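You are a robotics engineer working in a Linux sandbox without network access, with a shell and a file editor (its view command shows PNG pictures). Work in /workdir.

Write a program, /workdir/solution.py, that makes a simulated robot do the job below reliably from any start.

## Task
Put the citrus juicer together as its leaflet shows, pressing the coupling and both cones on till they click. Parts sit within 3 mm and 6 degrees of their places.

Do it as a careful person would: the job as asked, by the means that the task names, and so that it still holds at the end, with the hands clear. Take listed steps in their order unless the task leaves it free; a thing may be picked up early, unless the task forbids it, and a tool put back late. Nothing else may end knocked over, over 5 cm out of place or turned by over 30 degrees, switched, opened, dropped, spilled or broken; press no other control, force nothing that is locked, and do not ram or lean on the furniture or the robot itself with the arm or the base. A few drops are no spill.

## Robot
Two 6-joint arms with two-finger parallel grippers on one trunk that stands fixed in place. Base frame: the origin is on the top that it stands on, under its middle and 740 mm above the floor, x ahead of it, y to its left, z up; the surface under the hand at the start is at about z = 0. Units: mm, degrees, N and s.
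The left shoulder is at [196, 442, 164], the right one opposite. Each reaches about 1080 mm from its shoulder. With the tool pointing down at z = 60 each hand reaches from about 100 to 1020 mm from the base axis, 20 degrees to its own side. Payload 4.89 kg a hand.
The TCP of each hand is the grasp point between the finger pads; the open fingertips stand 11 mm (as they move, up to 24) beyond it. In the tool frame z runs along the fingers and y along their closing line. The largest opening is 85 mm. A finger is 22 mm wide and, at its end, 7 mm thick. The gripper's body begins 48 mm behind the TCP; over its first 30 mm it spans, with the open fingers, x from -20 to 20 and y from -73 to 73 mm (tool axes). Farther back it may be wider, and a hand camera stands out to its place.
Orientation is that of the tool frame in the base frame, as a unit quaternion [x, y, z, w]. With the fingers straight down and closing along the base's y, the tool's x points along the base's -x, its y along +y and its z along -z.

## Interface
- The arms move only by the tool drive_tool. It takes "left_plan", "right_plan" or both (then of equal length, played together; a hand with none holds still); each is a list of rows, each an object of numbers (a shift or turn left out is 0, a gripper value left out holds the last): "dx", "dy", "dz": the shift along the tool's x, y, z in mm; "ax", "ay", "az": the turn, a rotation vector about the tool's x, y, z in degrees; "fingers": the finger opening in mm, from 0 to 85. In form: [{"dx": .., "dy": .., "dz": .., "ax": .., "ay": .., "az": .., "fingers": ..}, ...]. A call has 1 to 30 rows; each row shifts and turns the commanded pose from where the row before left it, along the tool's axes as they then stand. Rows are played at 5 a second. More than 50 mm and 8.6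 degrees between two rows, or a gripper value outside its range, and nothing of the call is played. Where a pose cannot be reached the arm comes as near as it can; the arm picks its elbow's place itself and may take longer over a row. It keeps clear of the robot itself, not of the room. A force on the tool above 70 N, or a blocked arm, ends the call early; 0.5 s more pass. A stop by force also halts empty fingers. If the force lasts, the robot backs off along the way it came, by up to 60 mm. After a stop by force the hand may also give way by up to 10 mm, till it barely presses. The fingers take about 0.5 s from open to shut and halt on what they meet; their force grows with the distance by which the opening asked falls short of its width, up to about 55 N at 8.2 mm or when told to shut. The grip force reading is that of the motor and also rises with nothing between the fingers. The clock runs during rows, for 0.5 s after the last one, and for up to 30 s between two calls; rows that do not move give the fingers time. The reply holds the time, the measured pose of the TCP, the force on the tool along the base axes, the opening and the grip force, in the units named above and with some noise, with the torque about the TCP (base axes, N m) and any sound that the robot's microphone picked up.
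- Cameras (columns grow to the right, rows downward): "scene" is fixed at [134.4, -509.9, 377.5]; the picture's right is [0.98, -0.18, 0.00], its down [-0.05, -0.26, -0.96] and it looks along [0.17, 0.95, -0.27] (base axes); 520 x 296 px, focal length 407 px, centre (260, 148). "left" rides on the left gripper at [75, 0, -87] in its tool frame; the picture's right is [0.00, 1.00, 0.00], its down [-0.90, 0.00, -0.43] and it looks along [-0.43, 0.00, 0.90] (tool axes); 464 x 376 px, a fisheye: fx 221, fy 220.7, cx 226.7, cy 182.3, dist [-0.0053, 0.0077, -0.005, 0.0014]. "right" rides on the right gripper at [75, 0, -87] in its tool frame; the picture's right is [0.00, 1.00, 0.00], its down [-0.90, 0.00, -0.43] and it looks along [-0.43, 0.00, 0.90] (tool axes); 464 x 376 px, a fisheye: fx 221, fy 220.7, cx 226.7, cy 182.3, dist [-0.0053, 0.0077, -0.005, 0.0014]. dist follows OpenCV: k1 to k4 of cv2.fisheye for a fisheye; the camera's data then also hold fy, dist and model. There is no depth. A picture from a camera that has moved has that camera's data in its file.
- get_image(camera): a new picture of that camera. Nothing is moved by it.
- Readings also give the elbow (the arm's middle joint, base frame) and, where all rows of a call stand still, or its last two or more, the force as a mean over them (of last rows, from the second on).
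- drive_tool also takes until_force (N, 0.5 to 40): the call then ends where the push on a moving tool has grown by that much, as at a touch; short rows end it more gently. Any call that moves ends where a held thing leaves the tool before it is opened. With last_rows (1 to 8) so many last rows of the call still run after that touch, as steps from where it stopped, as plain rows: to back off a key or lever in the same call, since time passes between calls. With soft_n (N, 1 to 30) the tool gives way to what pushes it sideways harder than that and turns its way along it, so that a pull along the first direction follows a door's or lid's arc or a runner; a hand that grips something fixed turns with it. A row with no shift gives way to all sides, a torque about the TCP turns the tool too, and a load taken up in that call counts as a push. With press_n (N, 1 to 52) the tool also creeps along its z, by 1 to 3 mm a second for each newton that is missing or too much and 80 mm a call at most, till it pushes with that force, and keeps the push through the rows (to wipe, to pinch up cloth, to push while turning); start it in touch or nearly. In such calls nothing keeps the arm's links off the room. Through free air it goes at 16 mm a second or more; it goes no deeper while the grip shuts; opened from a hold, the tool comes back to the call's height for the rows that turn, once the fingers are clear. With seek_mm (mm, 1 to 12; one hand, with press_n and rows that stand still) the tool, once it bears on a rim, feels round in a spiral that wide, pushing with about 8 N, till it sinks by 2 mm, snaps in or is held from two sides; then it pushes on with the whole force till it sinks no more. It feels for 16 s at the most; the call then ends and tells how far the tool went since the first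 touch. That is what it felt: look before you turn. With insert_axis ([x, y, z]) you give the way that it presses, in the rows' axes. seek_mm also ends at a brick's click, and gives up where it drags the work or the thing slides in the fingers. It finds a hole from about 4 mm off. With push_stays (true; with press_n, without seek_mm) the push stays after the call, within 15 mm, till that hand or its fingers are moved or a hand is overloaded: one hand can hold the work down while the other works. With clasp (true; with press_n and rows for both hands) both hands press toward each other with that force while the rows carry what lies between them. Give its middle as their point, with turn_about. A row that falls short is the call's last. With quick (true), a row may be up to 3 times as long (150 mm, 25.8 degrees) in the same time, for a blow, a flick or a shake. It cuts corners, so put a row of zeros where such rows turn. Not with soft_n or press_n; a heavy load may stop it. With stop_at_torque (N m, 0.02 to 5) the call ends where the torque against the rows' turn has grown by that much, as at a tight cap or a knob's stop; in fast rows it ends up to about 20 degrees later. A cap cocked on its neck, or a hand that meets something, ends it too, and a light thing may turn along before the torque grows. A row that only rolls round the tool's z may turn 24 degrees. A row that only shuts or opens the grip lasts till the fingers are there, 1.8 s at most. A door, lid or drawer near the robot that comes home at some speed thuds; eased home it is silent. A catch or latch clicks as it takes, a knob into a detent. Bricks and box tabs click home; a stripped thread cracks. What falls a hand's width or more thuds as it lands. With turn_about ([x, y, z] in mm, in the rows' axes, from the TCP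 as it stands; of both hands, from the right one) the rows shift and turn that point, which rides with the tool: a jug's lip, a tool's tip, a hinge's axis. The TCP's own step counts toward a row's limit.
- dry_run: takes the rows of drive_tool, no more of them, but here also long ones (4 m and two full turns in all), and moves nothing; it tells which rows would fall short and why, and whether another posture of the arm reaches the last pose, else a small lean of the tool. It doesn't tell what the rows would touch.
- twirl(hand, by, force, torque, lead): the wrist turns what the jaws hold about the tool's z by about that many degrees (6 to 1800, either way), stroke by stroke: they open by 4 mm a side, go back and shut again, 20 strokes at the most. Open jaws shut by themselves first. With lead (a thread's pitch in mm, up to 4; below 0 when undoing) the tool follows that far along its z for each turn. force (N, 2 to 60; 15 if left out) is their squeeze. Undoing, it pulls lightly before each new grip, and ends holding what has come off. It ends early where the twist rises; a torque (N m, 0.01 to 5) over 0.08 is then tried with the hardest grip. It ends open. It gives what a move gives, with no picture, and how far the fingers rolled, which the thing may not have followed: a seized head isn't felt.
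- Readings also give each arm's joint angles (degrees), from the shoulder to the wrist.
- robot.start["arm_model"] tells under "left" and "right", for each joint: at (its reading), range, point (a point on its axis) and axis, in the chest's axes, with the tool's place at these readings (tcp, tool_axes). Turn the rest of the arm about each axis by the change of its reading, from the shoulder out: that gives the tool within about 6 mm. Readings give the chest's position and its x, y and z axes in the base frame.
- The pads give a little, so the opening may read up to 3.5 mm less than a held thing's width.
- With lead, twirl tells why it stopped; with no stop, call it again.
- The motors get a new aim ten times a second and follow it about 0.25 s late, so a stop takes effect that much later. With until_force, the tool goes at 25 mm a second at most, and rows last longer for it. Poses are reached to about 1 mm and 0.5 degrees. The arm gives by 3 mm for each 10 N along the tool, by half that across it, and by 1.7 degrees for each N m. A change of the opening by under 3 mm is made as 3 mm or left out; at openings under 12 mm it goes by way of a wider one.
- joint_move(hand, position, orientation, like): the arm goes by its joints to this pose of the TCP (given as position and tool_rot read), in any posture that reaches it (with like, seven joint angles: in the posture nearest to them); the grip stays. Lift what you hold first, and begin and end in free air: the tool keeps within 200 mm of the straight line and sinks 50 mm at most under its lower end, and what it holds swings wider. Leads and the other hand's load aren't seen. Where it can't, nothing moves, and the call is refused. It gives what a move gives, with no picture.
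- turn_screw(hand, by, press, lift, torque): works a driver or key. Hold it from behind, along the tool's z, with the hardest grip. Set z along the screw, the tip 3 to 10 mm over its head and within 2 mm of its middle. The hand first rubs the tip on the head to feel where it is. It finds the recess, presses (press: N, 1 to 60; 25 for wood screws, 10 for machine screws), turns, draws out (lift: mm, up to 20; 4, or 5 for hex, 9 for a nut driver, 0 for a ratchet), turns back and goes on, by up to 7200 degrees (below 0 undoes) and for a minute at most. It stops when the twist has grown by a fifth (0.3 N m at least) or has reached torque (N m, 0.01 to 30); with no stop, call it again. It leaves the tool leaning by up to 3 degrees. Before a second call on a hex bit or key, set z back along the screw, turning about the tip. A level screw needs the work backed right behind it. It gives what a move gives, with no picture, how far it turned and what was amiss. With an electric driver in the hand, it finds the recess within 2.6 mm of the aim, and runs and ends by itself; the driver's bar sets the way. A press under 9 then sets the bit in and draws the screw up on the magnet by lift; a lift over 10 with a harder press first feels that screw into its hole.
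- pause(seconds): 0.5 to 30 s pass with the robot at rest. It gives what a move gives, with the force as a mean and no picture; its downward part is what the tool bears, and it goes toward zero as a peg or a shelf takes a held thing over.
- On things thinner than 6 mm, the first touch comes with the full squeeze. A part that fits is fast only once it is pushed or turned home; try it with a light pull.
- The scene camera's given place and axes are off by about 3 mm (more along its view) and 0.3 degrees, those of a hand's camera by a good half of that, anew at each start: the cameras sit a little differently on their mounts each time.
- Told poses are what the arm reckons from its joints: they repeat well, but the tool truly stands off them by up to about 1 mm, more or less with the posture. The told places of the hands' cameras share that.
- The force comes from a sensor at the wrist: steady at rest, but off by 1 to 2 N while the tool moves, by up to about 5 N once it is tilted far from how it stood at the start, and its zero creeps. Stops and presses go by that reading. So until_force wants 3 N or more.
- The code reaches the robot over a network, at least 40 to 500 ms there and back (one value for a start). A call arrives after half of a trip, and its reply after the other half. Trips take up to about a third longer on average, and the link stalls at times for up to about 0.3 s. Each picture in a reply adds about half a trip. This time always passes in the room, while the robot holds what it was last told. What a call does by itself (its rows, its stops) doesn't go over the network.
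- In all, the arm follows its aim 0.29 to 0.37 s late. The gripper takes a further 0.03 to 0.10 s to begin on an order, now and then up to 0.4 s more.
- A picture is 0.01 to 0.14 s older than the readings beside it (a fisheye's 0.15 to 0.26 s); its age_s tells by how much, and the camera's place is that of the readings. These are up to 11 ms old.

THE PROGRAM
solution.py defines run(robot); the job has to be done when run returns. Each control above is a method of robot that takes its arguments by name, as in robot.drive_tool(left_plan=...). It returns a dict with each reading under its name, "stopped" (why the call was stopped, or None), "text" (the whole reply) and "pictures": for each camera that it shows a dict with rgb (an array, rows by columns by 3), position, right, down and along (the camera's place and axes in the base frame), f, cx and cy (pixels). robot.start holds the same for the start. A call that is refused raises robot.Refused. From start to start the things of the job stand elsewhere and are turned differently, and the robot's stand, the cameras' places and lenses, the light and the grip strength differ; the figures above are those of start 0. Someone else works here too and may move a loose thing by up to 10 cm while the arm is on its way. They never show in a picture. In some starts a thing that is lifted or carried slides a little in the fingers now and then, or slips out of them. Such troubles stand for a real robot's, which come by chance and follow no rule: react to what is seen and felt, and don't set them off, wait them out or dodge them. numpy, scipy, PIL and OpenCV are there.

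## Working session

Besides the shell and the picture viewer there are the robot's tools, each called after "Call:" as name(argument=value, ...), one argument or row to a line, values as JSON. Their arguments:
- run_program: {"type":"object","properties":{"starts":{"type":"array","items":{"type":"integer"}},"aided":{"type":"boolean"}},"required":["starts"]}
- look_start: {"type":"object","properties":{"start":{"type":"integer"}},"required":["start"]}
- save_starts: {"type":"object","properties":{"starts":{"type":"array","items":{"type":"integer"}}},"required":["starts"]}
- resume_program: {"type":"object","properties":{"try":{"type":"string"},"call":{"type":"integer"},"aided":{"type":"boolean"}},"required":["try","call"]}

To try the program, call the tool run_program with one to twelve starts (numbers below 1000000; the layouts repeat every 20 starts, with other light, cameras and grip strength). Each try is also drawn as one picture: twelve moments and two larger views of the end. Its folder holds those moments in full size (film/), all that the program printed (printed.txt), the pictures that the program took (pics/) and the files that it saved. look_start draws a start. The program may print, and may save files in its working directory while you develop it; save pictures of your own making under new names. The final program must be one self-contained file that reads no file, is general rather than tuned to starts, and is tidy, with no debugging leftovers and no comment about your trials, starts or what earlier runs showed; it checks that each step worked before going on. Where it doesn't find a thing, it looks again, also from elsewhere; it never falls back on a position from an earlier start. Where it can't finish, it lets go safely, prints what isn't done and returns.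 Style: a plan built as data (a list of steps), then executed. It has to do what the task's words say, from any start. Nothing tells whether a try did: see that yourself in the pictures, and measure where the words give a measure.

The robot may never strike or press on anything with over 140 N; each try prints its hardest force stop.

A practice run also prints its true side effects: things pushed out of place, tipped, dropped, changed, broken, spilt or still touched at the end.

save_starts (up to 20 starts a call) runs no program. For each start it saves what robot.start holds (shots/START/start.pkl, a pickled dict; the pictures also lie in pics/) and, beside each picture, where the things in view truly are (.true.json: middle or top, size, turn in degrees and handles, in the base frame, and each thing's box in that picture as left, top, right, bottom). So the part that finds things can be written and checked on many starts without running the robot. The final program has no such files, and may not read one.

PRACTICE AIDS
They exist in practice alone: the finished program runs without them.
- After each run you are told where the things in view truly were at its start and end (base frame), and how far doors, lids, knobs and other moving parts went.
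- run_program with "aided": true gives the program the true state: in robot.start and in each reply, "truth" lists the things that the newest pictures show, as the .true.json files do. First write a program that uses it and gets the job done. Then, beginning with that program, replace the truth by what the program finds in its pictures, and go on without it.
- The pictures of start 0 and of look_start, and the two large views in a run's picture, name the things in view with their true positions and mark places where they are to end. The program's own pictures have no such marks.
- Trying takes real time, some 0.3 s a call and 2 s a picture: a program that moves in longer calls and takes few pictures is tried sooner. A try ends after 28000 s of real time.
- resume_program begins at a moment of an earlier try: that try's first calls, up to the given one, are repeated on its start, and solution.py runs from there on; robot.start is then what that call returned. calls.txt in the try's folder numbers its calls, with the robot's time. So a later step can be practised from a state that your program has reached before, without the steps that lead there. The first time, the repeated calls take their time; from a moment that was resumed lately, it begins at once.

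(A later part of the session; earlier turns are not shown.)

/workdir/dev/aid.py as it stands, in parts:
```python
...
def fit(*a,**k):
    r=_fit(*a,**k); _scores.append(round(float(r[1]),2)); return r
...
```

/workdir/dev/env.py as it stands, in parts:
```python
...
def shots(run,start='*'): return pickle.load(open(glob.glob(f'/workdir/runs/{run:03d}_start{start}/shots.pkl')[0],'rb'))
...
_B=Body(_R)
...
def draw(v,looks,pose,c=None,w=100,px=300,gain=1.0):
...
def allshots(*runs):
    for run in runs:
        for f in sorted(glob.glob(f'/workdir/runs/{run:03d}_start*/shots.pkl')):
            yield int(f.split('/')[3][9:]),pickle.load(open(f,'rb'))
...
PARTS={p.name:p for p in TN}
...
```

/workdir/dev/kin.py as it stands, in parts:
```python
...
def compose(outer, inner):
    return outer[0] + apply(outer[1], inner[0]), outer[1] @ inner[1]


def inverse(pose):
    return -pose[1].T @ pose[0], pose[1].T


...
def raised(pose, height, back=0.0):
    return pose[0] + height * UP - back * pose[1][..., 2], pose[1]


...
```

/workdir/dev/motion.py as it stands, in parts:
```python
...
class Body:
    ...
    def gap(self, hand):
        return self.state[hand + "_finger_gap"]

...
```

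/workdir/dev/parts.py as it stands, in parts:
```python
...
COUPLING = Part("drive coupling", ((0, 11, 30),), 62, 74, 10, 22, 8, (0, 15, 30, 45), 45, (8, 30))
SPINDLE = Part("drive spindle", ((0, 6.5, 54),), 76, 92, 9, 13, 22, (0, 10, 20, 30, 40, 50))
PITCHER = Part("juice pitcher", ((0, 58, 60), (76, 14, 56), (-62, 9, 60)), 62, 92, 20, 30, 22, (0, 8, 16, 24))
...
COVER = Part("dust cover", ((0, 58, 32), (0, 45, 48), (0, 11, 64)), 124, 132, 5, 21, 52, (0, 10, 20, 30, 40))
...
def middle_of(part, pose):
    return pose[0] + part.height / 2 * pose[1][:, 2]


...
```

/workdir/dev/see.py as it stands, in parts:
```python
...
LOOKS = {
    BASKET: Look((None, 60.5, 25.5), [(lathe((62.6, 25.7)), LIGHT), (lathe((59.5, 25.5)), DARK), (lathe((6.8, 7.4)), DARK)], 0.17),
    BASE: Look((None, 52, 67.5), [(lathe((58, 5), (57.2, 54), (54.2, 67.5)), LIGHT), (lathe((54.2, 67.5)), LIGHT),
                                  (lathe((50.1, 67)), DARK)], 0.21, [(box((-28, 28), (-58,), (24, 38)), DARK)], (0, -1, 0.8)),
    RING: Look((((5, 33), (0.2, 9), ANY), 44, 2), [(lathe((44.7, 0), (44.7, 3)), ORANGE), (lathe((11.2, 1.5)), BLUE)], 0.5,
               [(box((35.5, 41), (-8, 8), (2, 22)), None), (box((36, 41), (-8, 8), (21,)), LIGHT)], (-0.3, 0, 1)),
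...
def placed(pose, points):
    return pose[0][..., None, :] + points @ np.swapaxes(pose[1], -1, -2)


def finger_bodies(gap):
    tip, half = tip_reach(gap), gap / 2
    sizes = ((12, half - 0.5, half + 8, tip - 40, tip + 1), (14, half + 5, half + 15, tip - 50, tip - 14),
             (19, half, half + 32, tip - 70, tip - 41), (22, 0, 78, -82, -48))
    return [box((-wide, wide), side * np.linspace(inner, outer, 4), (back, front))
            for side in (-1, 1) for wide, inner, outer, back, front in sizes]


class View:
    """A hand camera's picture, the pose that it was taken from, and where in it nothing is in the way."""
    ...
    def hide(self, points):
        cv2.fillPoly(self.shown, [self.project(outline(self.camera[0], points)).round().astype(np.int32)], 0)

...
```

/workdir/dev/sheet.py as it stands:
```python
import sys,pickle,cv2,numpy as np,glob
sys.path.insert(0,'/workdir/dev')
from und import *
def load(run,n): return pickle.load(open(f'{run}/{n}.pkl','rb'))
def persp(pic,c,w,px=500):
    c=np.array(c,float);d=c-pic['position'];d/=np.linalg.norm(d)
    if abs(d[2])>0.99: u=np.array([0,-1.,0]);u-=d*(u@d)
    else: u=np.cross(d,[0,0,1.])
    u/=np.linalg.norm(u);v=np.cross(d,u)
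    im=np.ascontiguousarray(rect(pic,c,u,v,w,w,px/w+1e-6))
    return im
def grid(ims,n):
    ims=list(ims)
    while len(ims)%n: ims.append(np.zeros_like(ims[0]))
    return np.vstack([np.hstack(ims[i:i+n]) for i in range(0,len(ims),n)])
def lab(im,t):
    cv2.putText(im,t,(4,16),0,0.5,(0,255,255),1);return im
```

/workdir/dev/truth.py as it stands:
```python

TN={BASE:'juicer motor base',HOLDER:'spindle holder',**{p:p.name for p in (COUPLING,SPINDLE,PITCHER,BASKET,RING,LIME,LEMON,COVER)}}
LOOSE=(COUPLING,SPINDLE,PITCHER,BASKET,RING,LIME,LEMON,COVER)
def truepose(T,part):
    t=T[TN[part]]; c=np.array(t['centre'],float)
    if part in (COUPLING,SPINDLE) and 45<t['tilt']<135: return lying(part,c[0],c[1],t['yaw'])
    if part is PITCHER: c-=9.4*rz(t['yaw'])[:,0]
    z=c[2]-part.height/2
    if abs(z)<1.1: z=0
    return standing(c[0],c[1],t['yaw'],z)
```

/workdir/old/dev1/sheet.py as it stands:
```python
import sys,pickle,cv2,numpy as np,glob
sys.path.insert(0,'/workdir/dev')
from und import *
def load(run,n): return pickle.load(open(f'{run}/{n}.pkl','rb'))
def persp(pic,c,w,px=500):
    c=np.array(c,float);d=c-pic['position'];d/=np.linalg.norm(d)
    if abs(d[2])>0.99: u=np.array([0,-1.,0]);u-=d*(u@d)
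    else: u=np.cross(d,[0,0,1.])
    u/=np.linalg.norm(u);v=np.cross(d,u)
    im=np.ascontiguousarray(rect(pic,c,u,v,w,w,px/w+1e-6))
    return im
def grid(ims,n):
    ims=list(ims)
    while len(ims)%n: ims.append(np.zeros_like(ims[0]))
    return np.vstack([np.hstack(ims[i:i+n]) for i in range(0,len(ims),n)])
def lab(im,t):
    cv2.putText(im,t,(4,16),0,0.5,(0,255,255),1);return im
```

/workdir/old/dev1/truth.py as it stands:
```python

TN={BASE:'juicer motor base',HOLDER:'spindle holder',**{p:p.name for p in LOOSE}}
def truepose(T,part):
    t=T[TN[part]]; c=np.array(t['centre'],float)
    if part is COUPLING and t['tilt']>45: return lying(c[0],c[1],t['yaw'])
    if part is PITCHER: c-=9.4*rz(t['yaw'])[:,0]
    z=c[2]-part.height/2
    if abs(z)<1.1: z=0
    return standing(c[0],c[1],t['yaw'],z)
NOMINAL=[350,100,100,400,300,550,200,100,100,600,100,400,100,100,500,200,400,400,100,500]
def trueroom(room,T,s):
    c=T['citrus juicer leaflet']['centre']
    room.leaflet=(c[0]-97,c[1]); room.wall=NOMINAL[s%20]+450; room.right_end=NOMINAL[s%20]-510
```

```bash
cd /workdir && python3 dev/lg.py 25 11 260 372 f | cut -c1-200; grep NOROUTE runs/025_start11/log.txt | head -5
```

```text
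===== 11
261 sink short 0.6
262 grip l 21 -> 21.6 [215.2 310.3 122.1] [-1.1 -1.6 1.3]
264 check_seat spindle
268 track base T 0.68 at [206.8 319.1 37. ] yaw 164 ERR [0.8 0.1 0. ] yaw 1
268 fit pitcher
268 pick pitcher
268 choose left stage [530. 30. 0.] lean 24 w 30
273 track pitcher T 0.56 at [368.8 570.1 30. ] yaw -2 ERR [0.2 0.7 0. ] yaw 0
276 track pitcher T 0.55 at [368.8 569.8 30. ] yaw -2 ERR [0.2 0.5 0. ] yaw 0
281 grip l 0 -> 30.0 [370.7 566.9 47. ] [-1.3 -0.8 1.3]
284 set_down pitcher
297 grip l 38 -> 38.8 [532.2 28.4 46.9] [-0.6 -0.7 1.1]
298 pick pitcher
298 choose right seat lean 0 w 30
308 track pitcher T 0.41 at [529.6 30.6 30. ] yaw 0 ERR [0. -0.4 0. ] yaw 0
311 track pitcher T 0.45 at [529.6 31. 30. ] yaw 0 ERR [0. -0. 0.] yaw 0
316 grip r 0 -> 30.0 [529.8 30.9 45.8] [0.1 -0.7 1.1]
319 insert pitcher
331 track base T 0.59 at [206.8 319.3 37. ] yaw 164 ERR [0.8 0.3 0. ] yaw 1
331 make_room NO ROOM
331 Trying again: the right arm finds no way.
331 put_back pitcher
333 grip r 0 -> 30.0 [142.2 265.8 138.1] [0.6 -0.1 -0.2]
333 set_down pitcher
346 grip r 38 -> 38.0 [531.1 30.1 47.1] [-0.4 0.1 0.2]
347 pick pitcher
347 choose right seat lean 0 w 30
350 track pitcher T 0.4 at [530.9 30. 30. ] yaw 2 ERR [0.3 -0.5 0. ] yaw -1
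353 track pitcher T 0.43 at [531.1 30. 30. ] yaw 2 ERR [0.5 -0.5 0. ] yaw -1
359 grip r 0 -> 30.0 [531.5 30.1 45.7] [0.5 0.1 0.9]
362 insert pitcher
369 track base T 0.61 at [206.8 319.3 37. ] yaw 164 ERR [0.8 0.3 0. ] yaw 1
369 make_room NO ROOM
369 Trying again: the right arm finds no way.
369 put_back pitcher
371 grip r 0 -> 30.0 [137.4 263.1 134.2] [0.6 0.1 -0.6]
371 set_down pitcher
```

```bash
cd /workdir && cat dev/env.py | head -60; cat > /tmp/h1.py <<'E'
import pickle,sys
S=pickle.load(open('/workdir/runs/025_start5/shots.pkl','rb'))
for i,s in enumerate(S):
    if s['state']['time_s']>490:
        print(i,round(s['state']['time_s']),s['tag'][-40:],[(n.split()[-2][:5]+n.split()[-1][:4],s['truth'][n]['middle'],s['truth'][n]['turn'] if 'turn' in s['truth'][n] else s['truth'][n].get('turned'),s['truth'][n].get('tilt')) for n in s['seen'] if any(k in n for k in ('ring','cover','basket'))])
E
python3 - <<'E'
import pickle
exec(open('/workdir/solution.py').read().split('# ---------------- development')[0])
S=pickle.load(open('/workdir/runs/025_start5/shots.pkl','rb'))
print(S[-1]['truth']['dust cover'])
E
```

```text
import sys,pickle,glob,json,time
sys.path.insert(0,'/workdir/dev')
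from sheet import *
for f in ('kin','motion','parts','plan','see','eyes','job'): exec(open(f'/workdir/dev/{f}.py').read())
def shots(run,start='*'): return pickle.load(open(glob.glob(f'/workdir/runs/{run:03d}_start{start}/shots.pkl')[0],'rb'))
def bgr(im): return np.ascontiguousarray(np.clip(im,0,255).astype(np.uint8)[...,::-1])
def survey(s):
    f=[g for g in glob.glob(f'/workdir/runs/*_start{s}/shots.pkl') if 9<=int(g.split('/')[3][:3])<=11][0]
    return pickle.load(open(f,'rb'))
_start=pickle.load(open('/workdir/shots/0/start.pkl','rb'))
class _R: start=_start
_B=Body(_R)
MOUNT=np.array([75.,0,-87])
np.set_printoptions(suppress=True,linewidth=170)
def mkview(sh,err=np.zeros(3),fingers=True):
    h=sh['hand']; _B.state=sh['state']
    v=View(sh['pic'],_B.pose(h),MOUNT+err)
    if fingers:
        for b in finger_bodies(_B.gap(h)): v.hide(placed(v.tool,b))
        balls=joined(_B.shape(h)[:5]+_B.shape(_B.other(h))+[(MAST[None,:,:3],MAST[:,3])])
        v.hide_balls(balls[0][0],balls[1])
    return v
def draw(v,looks,pose,c=None,w=100,px=300,gain=1.0):
    c=pose[0] if c is None else c
    d=unit(c-v.camera[0]); u=unit(v.camera[1][:,0]-d*(v.camera[1][:,0]@d)); t=np.cross(d,u); D=np.linalg.norm(c-v.camera[0])
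    g=(np.indices((px,px))[::-1]+.5)*w/px-w/2
    pix=v.project(c+g[0][...,None]*u+g[1][...,None]*t)
    im=bgr(v.sample(v.rgb,pix)*gain); im[v.sample(v.shown,pix)==0,0]=200
    for body,tint in looks:
        P=placed(pose,outline((v.camera[0]-pose[0])@pose[1],body))-v.camera[0]
        for p in np.stack([P@u,P@t],-1)/(P@d)[:,None]*D*px/w+px/2-.5: cv2.circle(im,tuple(np.round(p*16).astype(int)),10,(255,0,255),-1,cv2.LINE_AA,4)
    return im
exec(open('/workdir/dev/truth.py').read())
def allshots(*runs):
    for run in runs:
        for f in sorted(glob.glob(f'/workdir/runs/{run:03d}_start*/shots.pkl')):
            yield int(f.split('/')[3][9:]),pickle.load(open(f,'rb'))
def stretch(im,lo=1,hi=60):
    a,b=np.percentile(im,[lo,hi]); return np.clip((im-a)/(b-a+1e-6)*255,0,255).astype(np.uint8)
PARTS={p.name:p for p in TN}
def calib(S):
    out={}
    for h in HANDS:
        V=[mkview(x,fingers=False) for x in S if x['tag']=='survey' and x['hand']==h][:1]
        p,sc=fit(V,PADS,V[0].tool,np.c_[np.diag([6,6,7]),np.zeros((3,3))]); out[h]=-compose(inverse(V[0].tool),p)[0]
    return out
def dataset(*runs):
    for run in runs:
        try: C=pickle.load(open(f'/tmp/calib{run}.pkl','rb'))
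        except Exception: C={}
        for s,S in allshots(run):
            if s not in C: C[s]=calib(S); pickle.dump(C,open(f'/tmp/calib{run}.pkl','wb'))
            for x in S: x['err']=C[s][x['hand']]; x['start']=s; x['run']=run
            yield s,S
def V(x): return mkview(x,x['err'])
def slides(pose,r): return np.c_[r*pose[1][:2],np.zeros((2,3))]

def NV(x):
    h=x['hand']; _B.state=x['state']; v=View(x['pic'],_B.pose(h),x['mount']); v.shown=np.unpackbits(x['shown'])[:v.shown.size].reshape(v.shown.shape); return v
is_upright=lambda p:p[1][2,2]>0.9
{'name': 'dust cover', 'centre': [373.0, 540.0, 157.0], 'size': [116.0, 116.0, 64.0], 'yaw': 4.0, 'tilt': 0, 'foot_top_z': [125.0, 189.0]}
```

```bash
cd /workdir && python3 dev/lg.py 25 5 660 720 . | cut -c1-150 | head -50; python3 dev/lg.py 25 5 490 506 . | cut -c1-150 | head -50
```

```text
===== 5
669 . [372.8 541.6 206.8] [-0.3 -0.2 1.3] 21.4
669 push
670 . [372.8 541.6 206.8] [-0.8 -0.5 3.5] 21.4
671 . [372.8 541.6 206.8] [-1.7 -1.2 8.7] 21.4
672 . [372.9 541.6 206.8] [-2.2 -1.8 11.2] 21.4
673 . [372.9 541.6 206.8] [-0.4 -0.2 1.1] 21.4
673 sink short 6.9
673 tap_about
675 . [371.9 541.4 206.9] [-0.1 -0.6 2.6] 21.4
678 . [372.5 540.9 207. ] [-0.6 -1. 2.9] 21.4
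680 . [373.2 541.8 207. ] [-0.2 -0.7 2.2] 21.4
682 . [371.4 540.9 206.9] [0.2 -0.9 2.7] 21.4
684 . [373.2 540.4 206.8] [-0.4 -1. 2.8] 21.4
687 . [372.1 542.4 206.9] [-0.5 -0.4 2.4] 21.4
689 . [371.8 540. 206.9] [-0.3 -0.5 2.9] 21.4
691 . [373.7 541.3 207. ] [-0.7 -1.1 3.1] 21.4
693 . [371.2 541.8 206.8] [0.2 -0.9 3.1] 21.4
696 . [372.8 539.7 206.9] [-0.1 -0.8 2.6] 21.4
698 . [372.7 542.7 206.9] [-0.9 -1.2 3.2] 21.4
700 . [370.7 539.8 206.9] [-0.1 -0.6 2.6] 21.4
702 . [373.7 540.6 207. ] [-1. 0.4 2.9] 21.4
705 . [371. 542.2 207. ] [-0.5 -0.9 2.9] 21.4
707 . [371.7 539.3 206.9] [-0.7 -0.2 3. ] 21.4
709 . [373.5 542. 206.9] [-1. -0.7 2.8] 21.4
712 . [370.1 541.5 207. ] [-0.2 0. 3.1] 21.4
714 . [373.6 540. 206.8] [-0.3 0.3 2.7] 21.4
716 . [372.1 542.9 206.8] [0.2 -1.1 2.6] 21.4
718 . [370.7 539.8 206.7] [-0.4 0. 3.3] 21.4
===== 5
491 . [410.6 539.2 155.6] [0.3 -0.2 0.7] 5.9
491 push
492 . [410.7 539.2 155.5] [0.3 0. 3.2] 5.9
493 . [410.9 539.3 155.1] [0.6 -0.2 2.9] 5.9
494 . [410.9 539.3 154.6] [0.8 -0.4 5.2] 5.9
495 . [410.9 539.2 154.5] [0.2 0.2 1. ] 5.9
495 sink short 4.0
495 tap_about
498 . [410.2 539.8 154.6] [0.4 -0.6 3.3] 5.9
500 . [410.4 538.6 153.5] [0. -0.4 0.8] 5.9
502 . [410.7 538.5 150.6] [-0.3 -0.3 0.6] 5.9
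502 sink short 0.1
504 grip l 14 -> 13.9 [410.7 538.5 150.5] [-0.3 -0.1 0.4]
505 check_seat ring
```

```bash
cd /workdir && cat > /tmp/h1.py <<'E'
exec(open('/workdir/dev/env.py').read())
S=shots(25,5)
for i,s in enumerate(S):
    if s['state']['time_s']>440:
        print(i,round(s['state']['time_s']),s['tag'][-30:],[(n.split()[-1][:4],s['truth'][n]['centre'],s['truth'][n]['yaw'],s['truth'][n].get('tilt')) for n in sorted(s['seen']) if any(k in n for k in ('ring','cover','lemon'))])
E
python3 /tmp/h1.py | cut -c1-220; ls runs/025_start5/film
```

```text
37 445 fit:ring insert:ring inspect [('cove', [393.0, 898.0, 32.0], 7.0, 0), ('cone', [143.0, 673.0, 23.0], 28.0, 0), ('ring', [323.0, 464.0, 184.0], -6.0, 0)]
38 462 t:ring check_seat:ring inspect [('cove', [393.0, 898.0, 32.0], 7.0, 0), ('cone', [143.0, 673.0, 23.0], 28.0, 0), ('ring', [373.0, 541.0, 121.0], 1.0, 0)]
39 466 fit:ring pick:ring [('cove', [393.0, 898.0, 32.0], 7.0, 0), ('cone', [143.0, 673.0, 23.0], 28.0, 0), ('ring', [373.0, 541.0, 121.0], 1.0, 0)]
40 469 fit:ring pick:ring [('cove', [393.0, 898.0, 32.0], 7.0, 0), ('cone', [143.0, 673.0, 23.0], 28.0, 0), ('ring', [373.0, 541.0, 121.0], 1.0, 0)]
41 481 fit:ring insert:ring inspect [('cove', [393.0, 898.0, 32.0], 7.0, 0), ('cone', [143.0, 673.0, 23.0], 28.0, 0), ('ring', [319.0, 465.0, 176.0], -6.0, 0)]
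42 510 t:ring check_seat:ring inspect [('cove', [393.0, 898.0, 32.0], 7.0, 0), ('cone', [143.0, 673.0, 23.0], 28.0, 0), ('ring', [372.0, 542.0, 121.0], -6.0, 0)]
43 517 fit:lime pick:lime [('cove', [393.0, 898.0, 32.0], 7.0, 0), ('cone', [143.0, 673.0, 23.0], 28.0, 0), ('ring', [372.0, 542.0, 121.0], -6.0, 0)]
44 519 fit:lime pick:lime [('cove', [393.0, 898.0, 32.0], 7.0, 0), ('cone', [143.0, 673.0, 23.0], 28.0, 0), ('ring', [372.0, 542.0, 121.0], -6.0, 0)]
45 541 fit:lime insert:lime inspect [('cove', [393.0, 898.0, 32.0], 7.0, 0), ('cone', [143.0, 673.0, 23.0], 28.0, 0), ('ring', [372.0, 542.0, 121.0], -6.0, 0)]
46 592 t:lime check_seat:lime inspect [('cove', [393.0, 898.0, 32.0], 7.0, 0), ('cone', [143.0, 673.0, 23.0], 28.0, 0), ('ring', [372.0, 542.0, 121.0], -6.0, 0)]
47 596 fit:lemon pick:lemon [('cove', [393.0, 898.0, 32.0], 7.0, 0), ('cone', [143.0, 673.0, 23.0], 28.0, 0), ('ring', [372.0, 542.0, 121.0], -6.0, 0)]
48 599 fit:lemon pick:lemon [('cove', [393.0, 898.0, 32.0], 7.0, 0), ('cone', [143.0, 673.0, 23.0], 28.0, 0), ('ring', [372.0, 542.0, 121.0], -6.0, 0)]
49 612 fit:lemon insert:lemon inspect [('cove', [393.0, 898.0, 32.0], 7.0, 0), ('cone', [306.0, 505.0, 206.0], 28.0, 0), ('ring', [372.0, 542.0, 121.0], -6.0, 0)]
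50 638 lemon check_seat:lemon inspect [('cove', [393.0, 898.0, 32.0], 7.0, 0), ('cone', [371.0, 541.0, 142.0], 28.0, 1), ('ring', [372.0, 542.0, 121.0], -6.0, 0)]
51 643 fit:cover pick:cover [('cove', [393.0, 898.0, 32.0], 7.0, 0), ('cone', [371.0, 541.0, 142.0], 28.0, 1), ('ring', [372.0, 542.0, 121.0], -6.0, 0)]
52 646 fit:cover pick:cover [('cove', [393.0, 898.0, 32.0], 7.0, 0), ('cone', [371.0, 541.0, 142.0], 28.0, 1), ('ring', [372.0, 542.0, 121.0], -6.0, 0)]
53 659 fit:cover insert:cover inspect [('cove', [309.0, 578.0, 207.0], 4.0, 0), ('cone', [371.0, 541.0, 142.0], 28.0, 1), ('ring', [372.0, 542.0, 121.0], -6.0, 0)]
54 790 fit:cover pick:cover [('cove', [379.0, 869.0, 32.0], 4.0, 0), ('cone', [371.0, 540.0, 142.0], 28.0, 1), ('ring', [372.0, 539.0, 121.0], 35.0, 0)]
55 793 fit:cover pick:cover [('cove', [379.0, 869.0, 32.0], 4.0, 0), ('cone', [371.0, 540.0, 142.0], 28.0, 1), ('ring', [372.0, 539.0, 121.0], 35.0, 0)]
56 809 eve:cover search:cover inspect [('cove', [380.0, 870.0, 32.0], 3.0, 0), ('cone', [371.0, 540.0, 142.0], 28.0, 1), ('ring', [372.0, 539.0, 121.0], 35.0, 0)]
57 812 fit:cover pick:cover [('cove', [380.0, 870.0, 32.0], 3.0, 0), ('cone', [371.0, 540.0, 142.0], 28.0, 1), ('ring', [372.0, 539.0, 121.0], 35.0, 0)]
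58 815 fit:cover pick:cover [('cove', [380.0, 870.0, 32.0], 3.0, 0), ('cone', [371.0, 540.0, 142.0], 28.0, 1), ('ring', [372.0, 539.0, 121.0], 35.0, 0)]
59 828 fit:cover insert:cover inspect [('cove', [304.0, 536.0, 212.0], 3.0, 0), ('cone', [371.0, 540.0, 142.0], 28.0, 1), ('ring', [372.0, 539.0, 121.0], 35.0, 0)]
60 851 cover check_seat:cover inspect [('cove', [373.0, 540.0, 157.0], 4.0, 0), ('cone', [371.0, 540.0, 142.0], 28.0, 0), ('ring', [372.0, 540.0, 121.0], 35.0, 0)]
00_0s.png
01_35s.png
02_76s.png
03_100s.png
04_145s.png
05_203s.png
06_281s.png
07_393s.png
08_543s.png
09_637s.png
10_745s.png
11_852s.png
```

```bash
cd /workdir && cat dev/inhand.py; for n in "dust cover" "juice pitcher" "pulp basket" "pulp control ring"; do echo $n; python3 dev/inhand.py "$n" 24 25; done
```

```text
exec(open('/workdir/dev/env.py').read())
runs=[int(a) for a in sys.argv[2:]]
for run in runs:
  for s,S in allshots(run):
    for x in S:
        if x['held'] and sys.argv[1] in x['held'][0] and x['held'][0] in x['seen']:
            name,tools=x['held']; P=PARTS[name]; h=x['hand']; _B.state=x['state']; t=x['truth'][name]
            pose=compose(_B.pose(h),inverse(tools)); c=middle_of(P,pose)
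            if P is PITCHER: c=c+9.4*pose[1][:,0]
            tool=_B.pose(h); d=np.array(t['centre'])-c; y=tool[1][:,1]; xh=np.cross(y,UP)
            print(run,s,name,'az %.0f lean %.0f'%(heading_of(tools[1][:,1]),np.degrees(np.arccos(min(1,-tools[1][2,2])))),'turn %.0f'%wrap(t['yaw']-yaw_of(pose),60 if P is SPINDLE else 360),'tilt',t['tilt'],'off along/closing/z',np.round([d@xh,d@y,d[2]],1),'gap',_B.gap(h))
dust cover
24 1 dust cover az 120 lean 20 turn 154 tilt 0 off along/closing/z [-0.7  1.1 -4.1] gap 21.6
24 1 dust cover az 120 lean 10 turn 153 tilt 0 off along/closing/z [-1.4  1.   0.6] gap 21.6
24 2 dust cover az 135 lean 0 turn 83 tilt 0 off along/closing/z [-0.   1.   0.7] gap 21.6
25 0 dust cover az 135 lean 10 turn -39 tilt 0 off along/closing/z [-0.9 -0.4 -0.1] gap 21.6
25 3 dust cover az 30 lean 10 turn 98 tilt 0 off along/closing/z [-0.8  0.1 -0.1] gap 22.1
25 4 dust cover az 45 lean 0 turn -85 tilt 0 off along/closing/z [-0.2  0.   0.2] gap 21.9
25 5 dust cover az -120 lean 0 turn 4 tilt 0 off along/closing/z [ 0.2  0.6 -6.1] gap 21.4
25 5 dust cover az -90 lean 0 turn 3 tilt 0 off along/closing/z [ 0.1  0.7 -0.4] gap 22.1
25 6 dust cover az 90 lean 10 turn 77 tilt 0 off along/closing/z [ 0.8  1.1 -0.3] gap 21.6
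juice pitcher
24 0 juice pitcher az 75 lean 0 turn 0 tilt 0 off along/closing/z [-0.4  0.5 -0.1] gap 29.9
24 1 juice pitcher az 90 lean 0 turn 0 tilt 1 off along/closing/z [-0.1 -0.1  0.9] gap 30.0
24 2 juice pitcher az 60 lean 0 turn -1 tilt 1 off along/closing/z [-0.6  0.7 -0. ] gap 30.0
24 3 juice pitcher az -0 lean 24 turn -1 tilt 0 off along/closing/z [-0.1  0.1 -0.1] gap 30.0
25 0 juice pitcher az 120 lean 0 turn 1 tilt 0 off along/closing/z [-0.7  0.4 -0.6] gap 29.9
25 11 juice pitcher az 90 lean 0 turn 0 tilt 0 off along/closing/z [ 0.2  0.4 -0.5] gap 30.0
25 11 juice pitcher az 105 lean 0 turn 1 tilt 0 off along/closing/z [-0.1 -0.3  0.4] gap 30.0
25 11 juice pitcher az 120 lean 0 turn -0 tilt 0 off along/closing/z [-0.3 -0.2 -0.1] gap 30.0
25 11 juice pitcher az 60 lean 0 turn 1 tilt 4 off along/closing/z [ 0.3  0.1 -2.5] gap 30.0
25 11 juice pitcher az 30 lean 0 turn 0 tilt 0 off along/closing/z [-0.9  0.4 -0.3] gap 30.0
25 11 juice pitcher az 45 lean 0 turn 3 tilt 0 off along/closing/z [-1.3  0.6  0.3] gap 30.0
25 11 juice pitcher az -165 lean 0 turn -0 tilt 1 off along/closing/z [-0.8 -0.5 -0.4] gap 30.0
25 11 juice pitcher az 15 lean 0 turn 0 tilt 1 off along/closing/z [-1.4  0.4 -3.3] gap 30.0
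25 11 juice pitcher az -45 lean 0 turn 0 tilt 0 off along/closing/z [-0.1 -0.1 -0.1] gap 30.0
25 3 juice pitcher az 180 lean 24 turn -1 tilt 0 off along/closing/z [-0.4  0.4  0.5] gap 30.0
25 4 juice pitcher az 30 lean 0 turn 1 tilt 0 off along/closing/z [-0.3 -0.1 -0. ] gap 30.0
25 5 juice pitcher az 135 lean 0 turn 0 tilt 0 off along/closing/z [-0.9 -0.2 -0.3] gap 30.0
25 6 juice pitcher az 105 lean 0 turn -1 tilt 1 off along/closing/z [-1.2 -0.2 -0.3] gap 30.0
pulp basket
24 0 pulp basket az 90 lean 0 turn -41 tilt 0 off along/closing/z [ 1.2 -0.3 -0.3] gap 22.0
24 1 pulp basket az 90 lean 0 turn 8 tilt 0 off along/closing/z [ 0.6  0.9 -1.2] gap 21.6
24 2 pulp basket az 90 lean 0 turn -84 tilt 0 off along/closing/z [ 0.8 -0.3 -0.5] gap 21.6
24 3 pulp basket az 90 lean 0 turn -133 tilt 0 off along/closing/z [ 0.4 -0.1 -0.5] gap 22.1
25 0 pulp basket az 90 lean 0 turn -41 tilt 0 off along/closing/z [ 0.5  0.2 -0.2] gap 22.0
25 3 pulp basket az 90 lean 0 turn -133 tilt 0 off along/closing/z [ 0.1 -0.3 -0.2] gap 22.1
25 4 pulp basket az 90 lean 0 turn -91 tilt 0 off along/closing/z [ 0.2 -0.5 -0.7] gap 21.9
25 5 pulp basket az -30 lean 0 turn -91 tilt 0 off along/closing/z [ 0.6 -0.5 -1.5] gap 22.1
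25 6 pulp basket az 90 lean 0 turn -74 tilt 0 off along/closing/z [-0.1 -0.1 -1.2] gap 22.1
pulp control ring
24 0 pulp control ring az 180 lean 10 turn 0 tilt 0 off along/closing/z [-1.4 -0.2 -0.5] gap 6.1
24 1 pulp control ring az -0 lean 0 turn 0 tilt 0 off along/closing/z [ 1.  -0.3  0.3] gap 6.0
24 2 pulp control ring az 180 lean 0 turn 0 tilt 0 off along/closing/z [-0.2 -0.8  1.3] gap 6.0
24 3 pulp control ring az -0 lean 40 turn 0 tilt 0 off along/closing/z [-1.9 -0.5  0.5] gap 6.1
25 0 pulp control ring az 180 lean 10 turn -0 tilt 0 off along/closing/z [-0.8 -0.6  0.3] gap 6.1
25 3 pulp control ring az -0 lean 40 turn -0 tilt 0 off along/closing/z [-1.6 -0.5  0.5] gap 6.1
25 4 pulp control ring az 180 lean 0 turn 0 tilt 0 off along/closing/z [ 0.2 -0.2 -0.7] gap 5.9
25 5 pulp control ring az -0 lean 0 turn -0 tilt 0 off along/closing/z [0.6 0.1 0.4] gap 5.9
25 5 pulp control ring az -0 lean 0 turn -0 tilt 0 off along/closing/z [-0.5 -0.4 -0. ] gap 5.9
25 6 pulp control ring az -0 lean 0 turn 0 tilt 0 off along/closing/z [-1.1 -0.3  0.4] gap 6.0
```

View /workdir/runs/025_start5/film/10_745s.png

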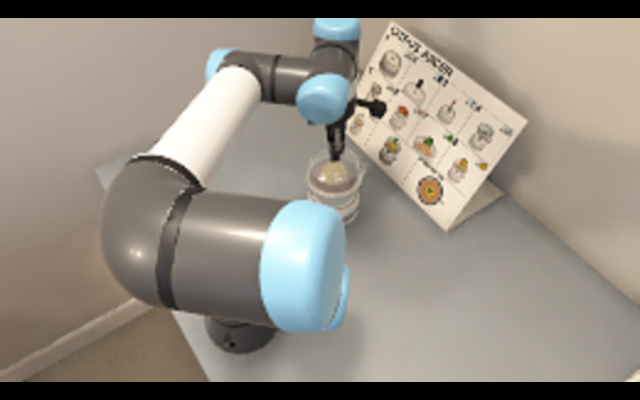

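```bash
cd /workdir && cat > /tmp/h2.py <<'E'
exec(open('/workdir/dev/env.py').read())
ims=[]
for run in (24,25):
  for s,S in allshots(run):
    for x in S:
        if x['held'] and x['held'][0] in x['seen']:
            name,tools=x['held']; P=PARTS[name]; h=x['hand']; _B.state=x['state']; t=x['truth'][name]
            if P in (SPINDLE,COUPLING): continue
            pose=compose(_B.pose(h),inverse(tools)); c=middle_of(P,pose)
            if P is PITCHER: c=c+9.4*pose[1][:,0]
            d=np.array(t['centre'])-c
            v=View(x['pic'],_B.pose(h),x['mount'])
            for b in finger_bodies(_B.gap(h)): v.hide(placed(v.tool,b))
            p1,s1=fit([v],LOOKS[P].outlines,raised(pose,-4),[[0,0,7,0,0,0]])
            p3,s3=fit([v],LOOKS[P].outlines,raised(pose,-4),np.eye(3,6)*[[2],[2],[7]])
            print(name[:12].ljust(12),run,s,'true',d.round(1),'1dof %.1f (%.2f)'%(p1[0][2]-pose[0][2],s1),'3dof',(p3[0]-pose[0]).round(1),'%.2f'%s3)
            if P is COVER: ims.append(draw(v,LOOKS[P].outlines,p1,placed(pose,np.array([[0,0,50.]]))[0],w=90,px=240))
cv2.imwrite('/tmp/h2.png',np.vstack([np.hstack(ims[:4]),np.hstack(ims[4:8])]))
E
python3 /tmp/h2.py | sort
```

```text
dust cover   24 1 true [-1.2  0.6 -4.1] 1dof -4.2 (0.64) 3dof [ 3.9  2.  -7.5] 0.73
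dust cover   24 1 true [-1.7  0.1  0.6] 1dof -0.3 (0.59) 3dof [ 3.3  1.9 -4. ] 0.70
dust cover   24 2 true [-0.7  0.7  0.7] 1dof -0.8 (0.64) 3dof [ 2.4  1.9 -5.1] 0.71
dust cover   25 0 true [-0.3 -0.9 -0.1] 1dof -0.0 (0.57) 3dof [ 3.4  3.1 -4.6] 0.70
dust cover   25 3 true [-0.3  0.8 -0.1] 1dof -2.3 (0.62) 3dof [ 1.5 -2.3 -7.5] 0.71
dust cover   25 4 true [-0.1  0.1  0.2] 1dof -0.1 (0.51) 3dof [ 3.  -3.2 -5.8] 0.68
dust cover   25 5 true [-0.1 -0.7 -0.4] 1dof -0.1 (0.59) 3dof [-3.   0.2 -4. ] 0.68
dust cover   25 5 true [-0.5 -0.3 -6.1] 1dof -5.3 (0.59) 3dof [-2.9  1.6 -9.8] 0.68
dust cover   25 6 true [ 0.8  1.1 -0.3] 1dof -0.5 (0.65) 3dof [ 2.4 -0.2 -5.1] 0.72
juice pitche 24 0 true [-0.2  0.5 -0.1] 1dof 1.0 (0.20) 3dof [-0.5  0.5  1.7] 0.26
juice pitche 24 1 true [ 0.2 -0.1  0.9] 1dof 2.6 (0.31) 3dof [ 0.3 -1.1  3.2] 0.36
juice pitche 24 2 true [ 0.7  0.6 -0. ] 1dof 1.0 (0.25) 3dof [-0.8  0.2  1.1] 0.29
juice pitche 24 3 true [-0.1 -0.1 -0.1] 1dof 0.6 (0.31) 3dof [ 0.1 -1.   1.4] 0.35
juice pitche 25 0 true [-0.8 -0.  -0.6] 1dof 1.4 (0.28) 3dof [-0.7 -0.4  1.5] 0.37
juice pitche 25 11 true [ 0.1 -1.5  0.3] 1dof 0.6 (0.24) 3dof [ 0.6 -1.6  1.5] 0.37
juice pitche 25 11 true [ 0.2  0.2 -0.1] 1dof 1.2 (0.31) 3dof [ 0.7 -0.2  1.5] 0.37
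juice pitche 25 11 true [-0.  -0.1 -0.1] 1dof 1.4 (0.37) 3dof [-0.5 -0.3  1.6] 0.40
juice pitche 25 11 true [-0.1 -0.9 -0.3] 1dof 1.0 (0.28) 3dof [ 0.  -1.2  1.3] 0.37
juice pitche 25 11 true [-0.3  0.1 -2.5] 1dof -1.2 (0.28) 3dof [ 0.1 -0.6 -0.8] 0.30
juice pitche 25 11 true [-0.4 -0.4 -0.5] 1dof 1.4 (0.35) 3dof [ 0.3 -0.5  1.7] 0.36
juice pitche 25 11 true [-0.5  0.8 -0.4] 1dof 1.0 (0.25) 3dof [0.1 0.9 1.7] 0.31
juice pitche 25 11 true [-0.5 -1.4 -3.3] 1dof -3.5 (0.28) 3dof [-0.2 -0.8 -1.7] 0.35
juice pitche 25 11 true [0.1 0.3 0.4] 1dof 1.4 (0.29) 3dof [ 0.9 -0.3  2. ] 0.35
juice pitche 25 3 true [0.4 0.4 0.5] 1dof 1.1 (0.41) 3dof [-0.1  0.2  1. ] 0.42
juice pitche 25 4 true [-0.2 -0.3 -0. ] 1dof 0.7 (0.23) 3dof [-0.8 -0.7  1.7] 0.32
juice pitche 25 5 true [-0.6 -0.7 -0.3] 1dof 1.5 (0.19) 3dof [-1.1 -0.8  2.1] 0.34
juice pitche 25 6 true [ 0.8  0.9 -0.3] 1dof 0.4 (0.26) 3dof [0.2 0.1 0.5] 0.26
lemon cone   24 0 true [ 0.4 -0.2 -0.7] 1dof -0.0 (0.70) 3dof [ 1.5  0.3 -2. ] 0.76
lemon cone   24 0 true [ 0.5  0.2 -0.4] 1dof -0.0 (0.75) 3dof [ 0.9  0.2 -1.3] 0.76
lemon cone   24 0 true [ 0.5  0.2 -0.5] 1dof 0.3 (0.68) 3dof [ 1.9  0.5 -2.3] 0.77
lemon cone   24 0 true [ 0.5  0.4 -0.6] 1dof -0.4 (0.74) 3dof [ 1.3 -0.1 -2. ] 0.78
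lemon cone   24 0 true [ 0.5 -0.3 -0.2] 1dof -0.8 (0.73) 3dof [ 1.2  0.2 -2.2] 0.76
lemon cone   24 0 true [ 0.5 -0.6 -0.3] 1dof -0.8 (0.75) 3dof [ 0.9  0.1 -2.1] 0.78
lemon cone   24 0 true [-0.  -0.4 -1. ] 1dof 0.0 (0.71) 3dof [ 1.3  0.3 -1.7] 0.77
lemon cone   24 0 true [-0.  -0.5 -1.6] 1dof -0.9 (0.73) 3dof [ 1.1  0.2 -2. ] 0.77
lemon cone   24 0 true [-0.1 -0.1 -0.4] 1dof -0.0 (0.73) 3dof [ 1.4 -0.  -1.9] 0.78
lemon cone   24 0 true [-1.1  1.2 -0. ] 1dof -1.2 (0.67) 3dof [ 0.  -0.1 -1.6] 0.67
lemon cone   24 1 true [-0.9 -0.2  0.7] 1dof -0.4 (0.71) 3dof [-0.1 -0.3 -0. ] 0.72
lemon cone   24 2 true [-0.   0.3 -0.2] 1dof -1.4 (0.72) 3dof [ 0.6 -0.8 -2.7] 0.73
lemon cone   24 3 true [-0.8 -0.3  0.3] 1dof -1.2 (0.75) 3dof [-0.1 -0.1 -1. ] 0.75
lemon cone   25 0 true [-1.7  0.8 -0.5] 1dof -1.9 (0.64) 3dof [-0.8 -0.2 -1.1] 0.67
lemon cone   25 3 true [-1.1  0.8  0.1] 1dof -2.1 (0.72) 3dof [-0.8  0.9  0. ] 0.78
lemon cone   25 4 true [-0.6 -0.7  0.2] 1dof -1.2 (0.71) 3dof [-0.1  0.1 -1.2] 0.72
lemon cone   25 5 true [-0.5 -0.3 -0.1] 1dof 1.4 (0.71) 3dof [-0.5 -0.1  0.5] 0.72
lemon cone   25 6 true [ 0.5 -0.3 -0.5] 1dof -0.2 (0.75) 3dof [-0.7 -0.3 -1.1] 0.79
lime cone    24 0 true [-0.3  0.1 -1.1] 1dof -1.5 (0.74) 3dof [ 0.   0.7 -1.9] 0.75
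lime cone    24 1 true [-0.2  0.4 -0.3] 1dof 0.0 (0.72) 3dof [ 0.2  1.  -1.6] 0.73
lime cone    24 2 true [0.5 0.3 0.5] 1dof -0.6 (0.66) 3dof [-0.3 -1.8 -2.8] 0.72
lime cone    24 3 true [-1.6  0.8 -1. ] 1dof -1.6 (0.59) 3dof [-0.9  0.8  1.1] 0.75
lime cone    25 0 true [ 0.2 -0.4 -0.2] 1dof -0.8 (0.76) 3dof [-0.1  0.1 -0.7] 0.77
lime cone    25 3 true [-0.6  0.7  0.1] 1dof 0.0 (0.65) 3dof [-0.6  0.6  2.4] 0.74
lime cone    25 4 true [ 0.3  0.2 -0.5] 1dof -0.0 (0.71) 3dof [ 0.2 -1.  -1.4] 0.73
lime cone    25 5 true [-0.1 -0.4  0.3] 1dof 0.7 (0.71) 3dof [0.7 0.7 1.6] 0.73
lime cone    25 6 true [-0.1  0.3 -0.4] 1dof -0.2 (0.73) 3dof [-0.8  0.  -1.1] 0.74
pulp basket  24 0 true [ 1.2 -0.3 -0.3] 1dof 1.2 (0.61) 3dof [-0.1  0.   1.4] 0.61
pulp basket  24 1 true [ 0.6  0.9 -1.2] 1dof 1.0 (0.60) 3dof [-0.1 -0.   1.1] 0.63
pulp basket  24 2 true [ 0.8 -0.3 -0.5] 1dof 1.2 (0.57) 3dof [-0.1 -0.   1.3] 0.57
pulp basket  24 3 true [-0.1  0.4 -0.5] 1dof 1.4 (0.56) 3dof [ 0.  -0.3  1.5] 0.58
pulp basket  25 0 true [ 0.5  0.2 -0.2] 1dof 0.8 (0.55) 3dof [-0.3  0.1  1. ] 0.60
pulp basket  25 3 true [ 0.2  0.2 -0.2] 1dof 1.9 (0.52) 3dof [ 0.1 -0.4  1.9] 0.58
pulp basket  25 4 true [ 0.2 -0.5 -0.7] 1dof 1.4 (0.54) 3dof [-0.4  0.1  1.5] 0.60
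pulp basket  25 5 true [-0.7 -0.3 -1.5] 1dof 0.8 (0.50) 3dof [0.3 0.1 1.2] 0.52
pulp basket  25 6 true [-0.1 -0.1 -1.2] 1dof 1.1 (0.44) 3dof [-0.7 -0.1  1.3] 0.62
pulp control 24 0 true [ 0.1 -1.5 -0.5] 1dof -0.2 (0.68) 3dof [-0.2 -1.6  1.9] 0.86
pulp control 24 1 true [ 1.  -0.1  0.3] 1dof 0.6 (0.84) 3dof [ 0.3 -0.1  0.2] 0.84
pulp control 24 2 true [ 0.3 -0.8  1.3] 1dof 2.4 (0.88) 3dof [-0.   0.1  2.3] 0.88
pulp control 24 3 true [ 0.5 -1.9  0.5] 1dof -1.2 (0.70) 3dof [ 0.3 -2.2  0.1] 0.82
pulp control 25 0 true [ 0.6 -0.8  0.3] 1dof 1.0 (0.75) 3dof [-0.1 -1.   2.5] 0.85
pulp control 25 3 true [ 0.4 -1.6  0.5] 1dof -0.7 (0.68) 3dof [ 0.4 -2.5  0.5] 0.83
pulp control 25 4 true [-0.2  0.2 -0.7] 1dof 1.6 (0.80) 3dof [ 0.1 -0.7  1. ] 0.85
pulp control 25 5 true [ 0.  -0.6  0.4] 1dof 1.9 (0.83) 3dof [0.  0.4 2.3] 0.84
pulp control 25 5 true [-0.4  0.6 -0. ] 1dof -0.4 (0.69) 3dof [0.6 1.5 1.7] 0.83
pulp control 25 6 true [ 0.6 -0.9  0.4] 1dof -1.5 (0.59) 3dof [ 1.1 -1.7  0.4] 0.86
```

```bash
cd /workdir && python3 dev/lg.py 25 3 229 330 . | cut -c1-150 | head -50; for s in 0 4 5 6; do grep -A14 'insert juice' runs/025_start$s/log.txt | grep -E 'track|sink|\. \[' | head -4 | cut -c1-140; grep -B3 -m1 'grip . 38' runs/025_start$s/log.txt | tail -1; done
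```

```text
===== 3
229 track base T 0.76 at [214.7 354.1 37. ] yaw 178 ERR [-0.3 -0.9 -0. ] yaw 1
229 fit pitcher
229 pick pitcher
229 choose left seat lean 24 w 30
234 track pitcher T 0.55 at [426.6 676.1 30. ] yaw -78 ERR [-0.6 -1.1 0. ] yaw 1
237 track pitcher T 0.5 at [426.8 676.6 30. ] yaw -78 ERR [-0.4 -0.6 0. ] yaw 1
243 grip l 0 -> 30.0 [429.8 677.6 47.4] [0. 1. 0.7]
246 insert pitcher
253 track base T 0.58 at [214.2 355.3 37. ] yaw 178 ERR [-0.8 0.3 -0. ] yaw 1
263 . [214.5 352.8 163.2] [0.4 -1.6 1.5] 30.0
263 push
264 . [214. 352.3 163.1] [1.2 -1. 3.4] 30.0
265 . [214.8 352.1 162.9] [1.4 -1. 7.1] 30.0
266 . [214.9 352.1 162.7] [1.9 -1.5 10. ] 30.0
267 . [214.4 351.9 163.1] [-0.1 -1.4 0.9] 30.0
267 sink short 53.9
267 tap_about
269 . [212.7 352.3 162.2] [-0.2 -1.1 -1.1] 30.0
272 . [213. 352.8 140.3] [0.1 -2.3 0.5] 30.0
272 push
273 . [212.9 352.8 140.3] [-1. -1.9 3.8] 30.0
274 . [213.1 352.5 140.1] [-1.3 -2. 6.6] 30.0
276 . [213.6 352. 140. ] [-2.3 -1.4 12.1] 30.0
277 . [213.8 351.3 140.4] [-0.3 -1.7 -0.7] 30.0
277 sink short 31.2
279 . [214.1 351.4 161.4] [0.3 -1.4 -0.6] 30.0
282 . [214.3 351. 140.3] [0.1 -1.1 2. ] 30.0
282 push
283 . [214.3 350.9 140.3] [-0.6 -0.9 5. ] 30.0
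284 . [214.3 351.1 140.1] [-1.3 -0.5 7.2] 30.0
286 . [214.5 351.2 139.9] [-2.4 -0.2 13.1] 30.0
287 . [214.5 351.3 140.4] [0.2 -1.2 -0.1] 30.0
287 sink short 31.2
289 . [214.6 353.1 161.6] [0.3 -2.2 -1. ] 30.0
292 . [214.6 353.6 139.9] [-0.1 -2.4 0.4] 30.0
292 push
293 . [214.6 353.5 139.9] [-1.1 -1.4 3.7] 30.0
294 . [214.7 353.2 139.7] [-1.1 -1.5 6. ] 30.0
296 . [215.1 352.5 139.5] [-2.8 -1.5 11.9] 30.0
297 . [215.5 351.6 139.9] [0.4 -1.1 -0.3] 30.0
297 sink short 30.7
299 . [212.9 351.7 162.3] [0.1 -0.9 -1. ] 30.0
302 . [213.2 351.9 139.9] [0.5 -1.5 1.1] 30.0
302 push
303 . [213.2 351.9 139.9] [-0.3 -1.2 4. ] 30.0
304 . [213.3 351.9 139.8] [-1.2 -0.8 7.2] 30.0
306 . [213.5 351.8 139.8] [-2.3 -0.8 12.7] 30.0
307 . [213.4 351.8 139.8] [0.3 -1.4 0. ] 30.0
307 sink short 30.6
 208    track motor base True 0.64 at [350.5 290.6  37. ] yaw 0 ERR [ 0.5 -0.4  0. ] yaw 0 tilt 0
 218     . [350.2 290.3 137. ] [0.7 0.  0.8] 29.9
 219      . [350.2 290.2 137. ] [ 0.  -0.6  3.3] 29.9
 220      . [350.3 290.2 137. ] [-0.8 -0.2  6.4] 29.9
 233    grip l 38 -> 38.9 [351.5 291.  107.2] [ 0.4 -0.2  0.5]
 241    track motor base True 0.68 at [406.5 270.9  37. ] yaw 86 ERR [-0.5 -0.1  0. ] yaw -1 tilt 0
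 254     . [405.3 270.3 137.5] [ 0.7  0.2 -0.2] 30.0
 256      . [405.3 270.2 137.5] [-0.3  0.3  1.9] 30.0
 257      . [405.5 270.3 137.4] [-0.6  0.5  4.6] 30.0
 286    grip l 38 -> 38.3 [407.3 271.1 107.3] [-0.3  0.2  0. ]
 211    track motor base True 0.69 at [370.8 539.2  37. ] yaw -6 ERR [-0.2  0.2 -0. ] yaw -1 tilt 0
 221     . [370.8 539.9 137.4] [ 0.7  0.6 -0.2] 30.0
 222      . [370.8 539.9 137.4] [-0.5 -0.4  2.9] 30.0
 224      . [371.  540.  137.2] [-0.3 -0.2  5. ] 30.0
 269    grip l 38 -> 38.0 [372.1 540.4 107.2] [0.3 0.  0.4]
 231    track motor base True 0.68 at [402.8 183.   37. ] yaw -158 ERR [-0.2 -1.  -0. ] yaw -1 tilt 0
 245     . [402.9 182.7 107.6] [0.1 0.1 1. ] 30.0
 245    sink  short 0.2
 251    track juice pitcher True 0.32 at [403.4 182.6  92. ] yaw -158 ERR [-0.3 -0.9  0. ] yaw 0 tilt 0
 246    grip l 38 -> 38.9 [402.9 182.7 107.6] [ 0.1 -0.1  0.5]
```

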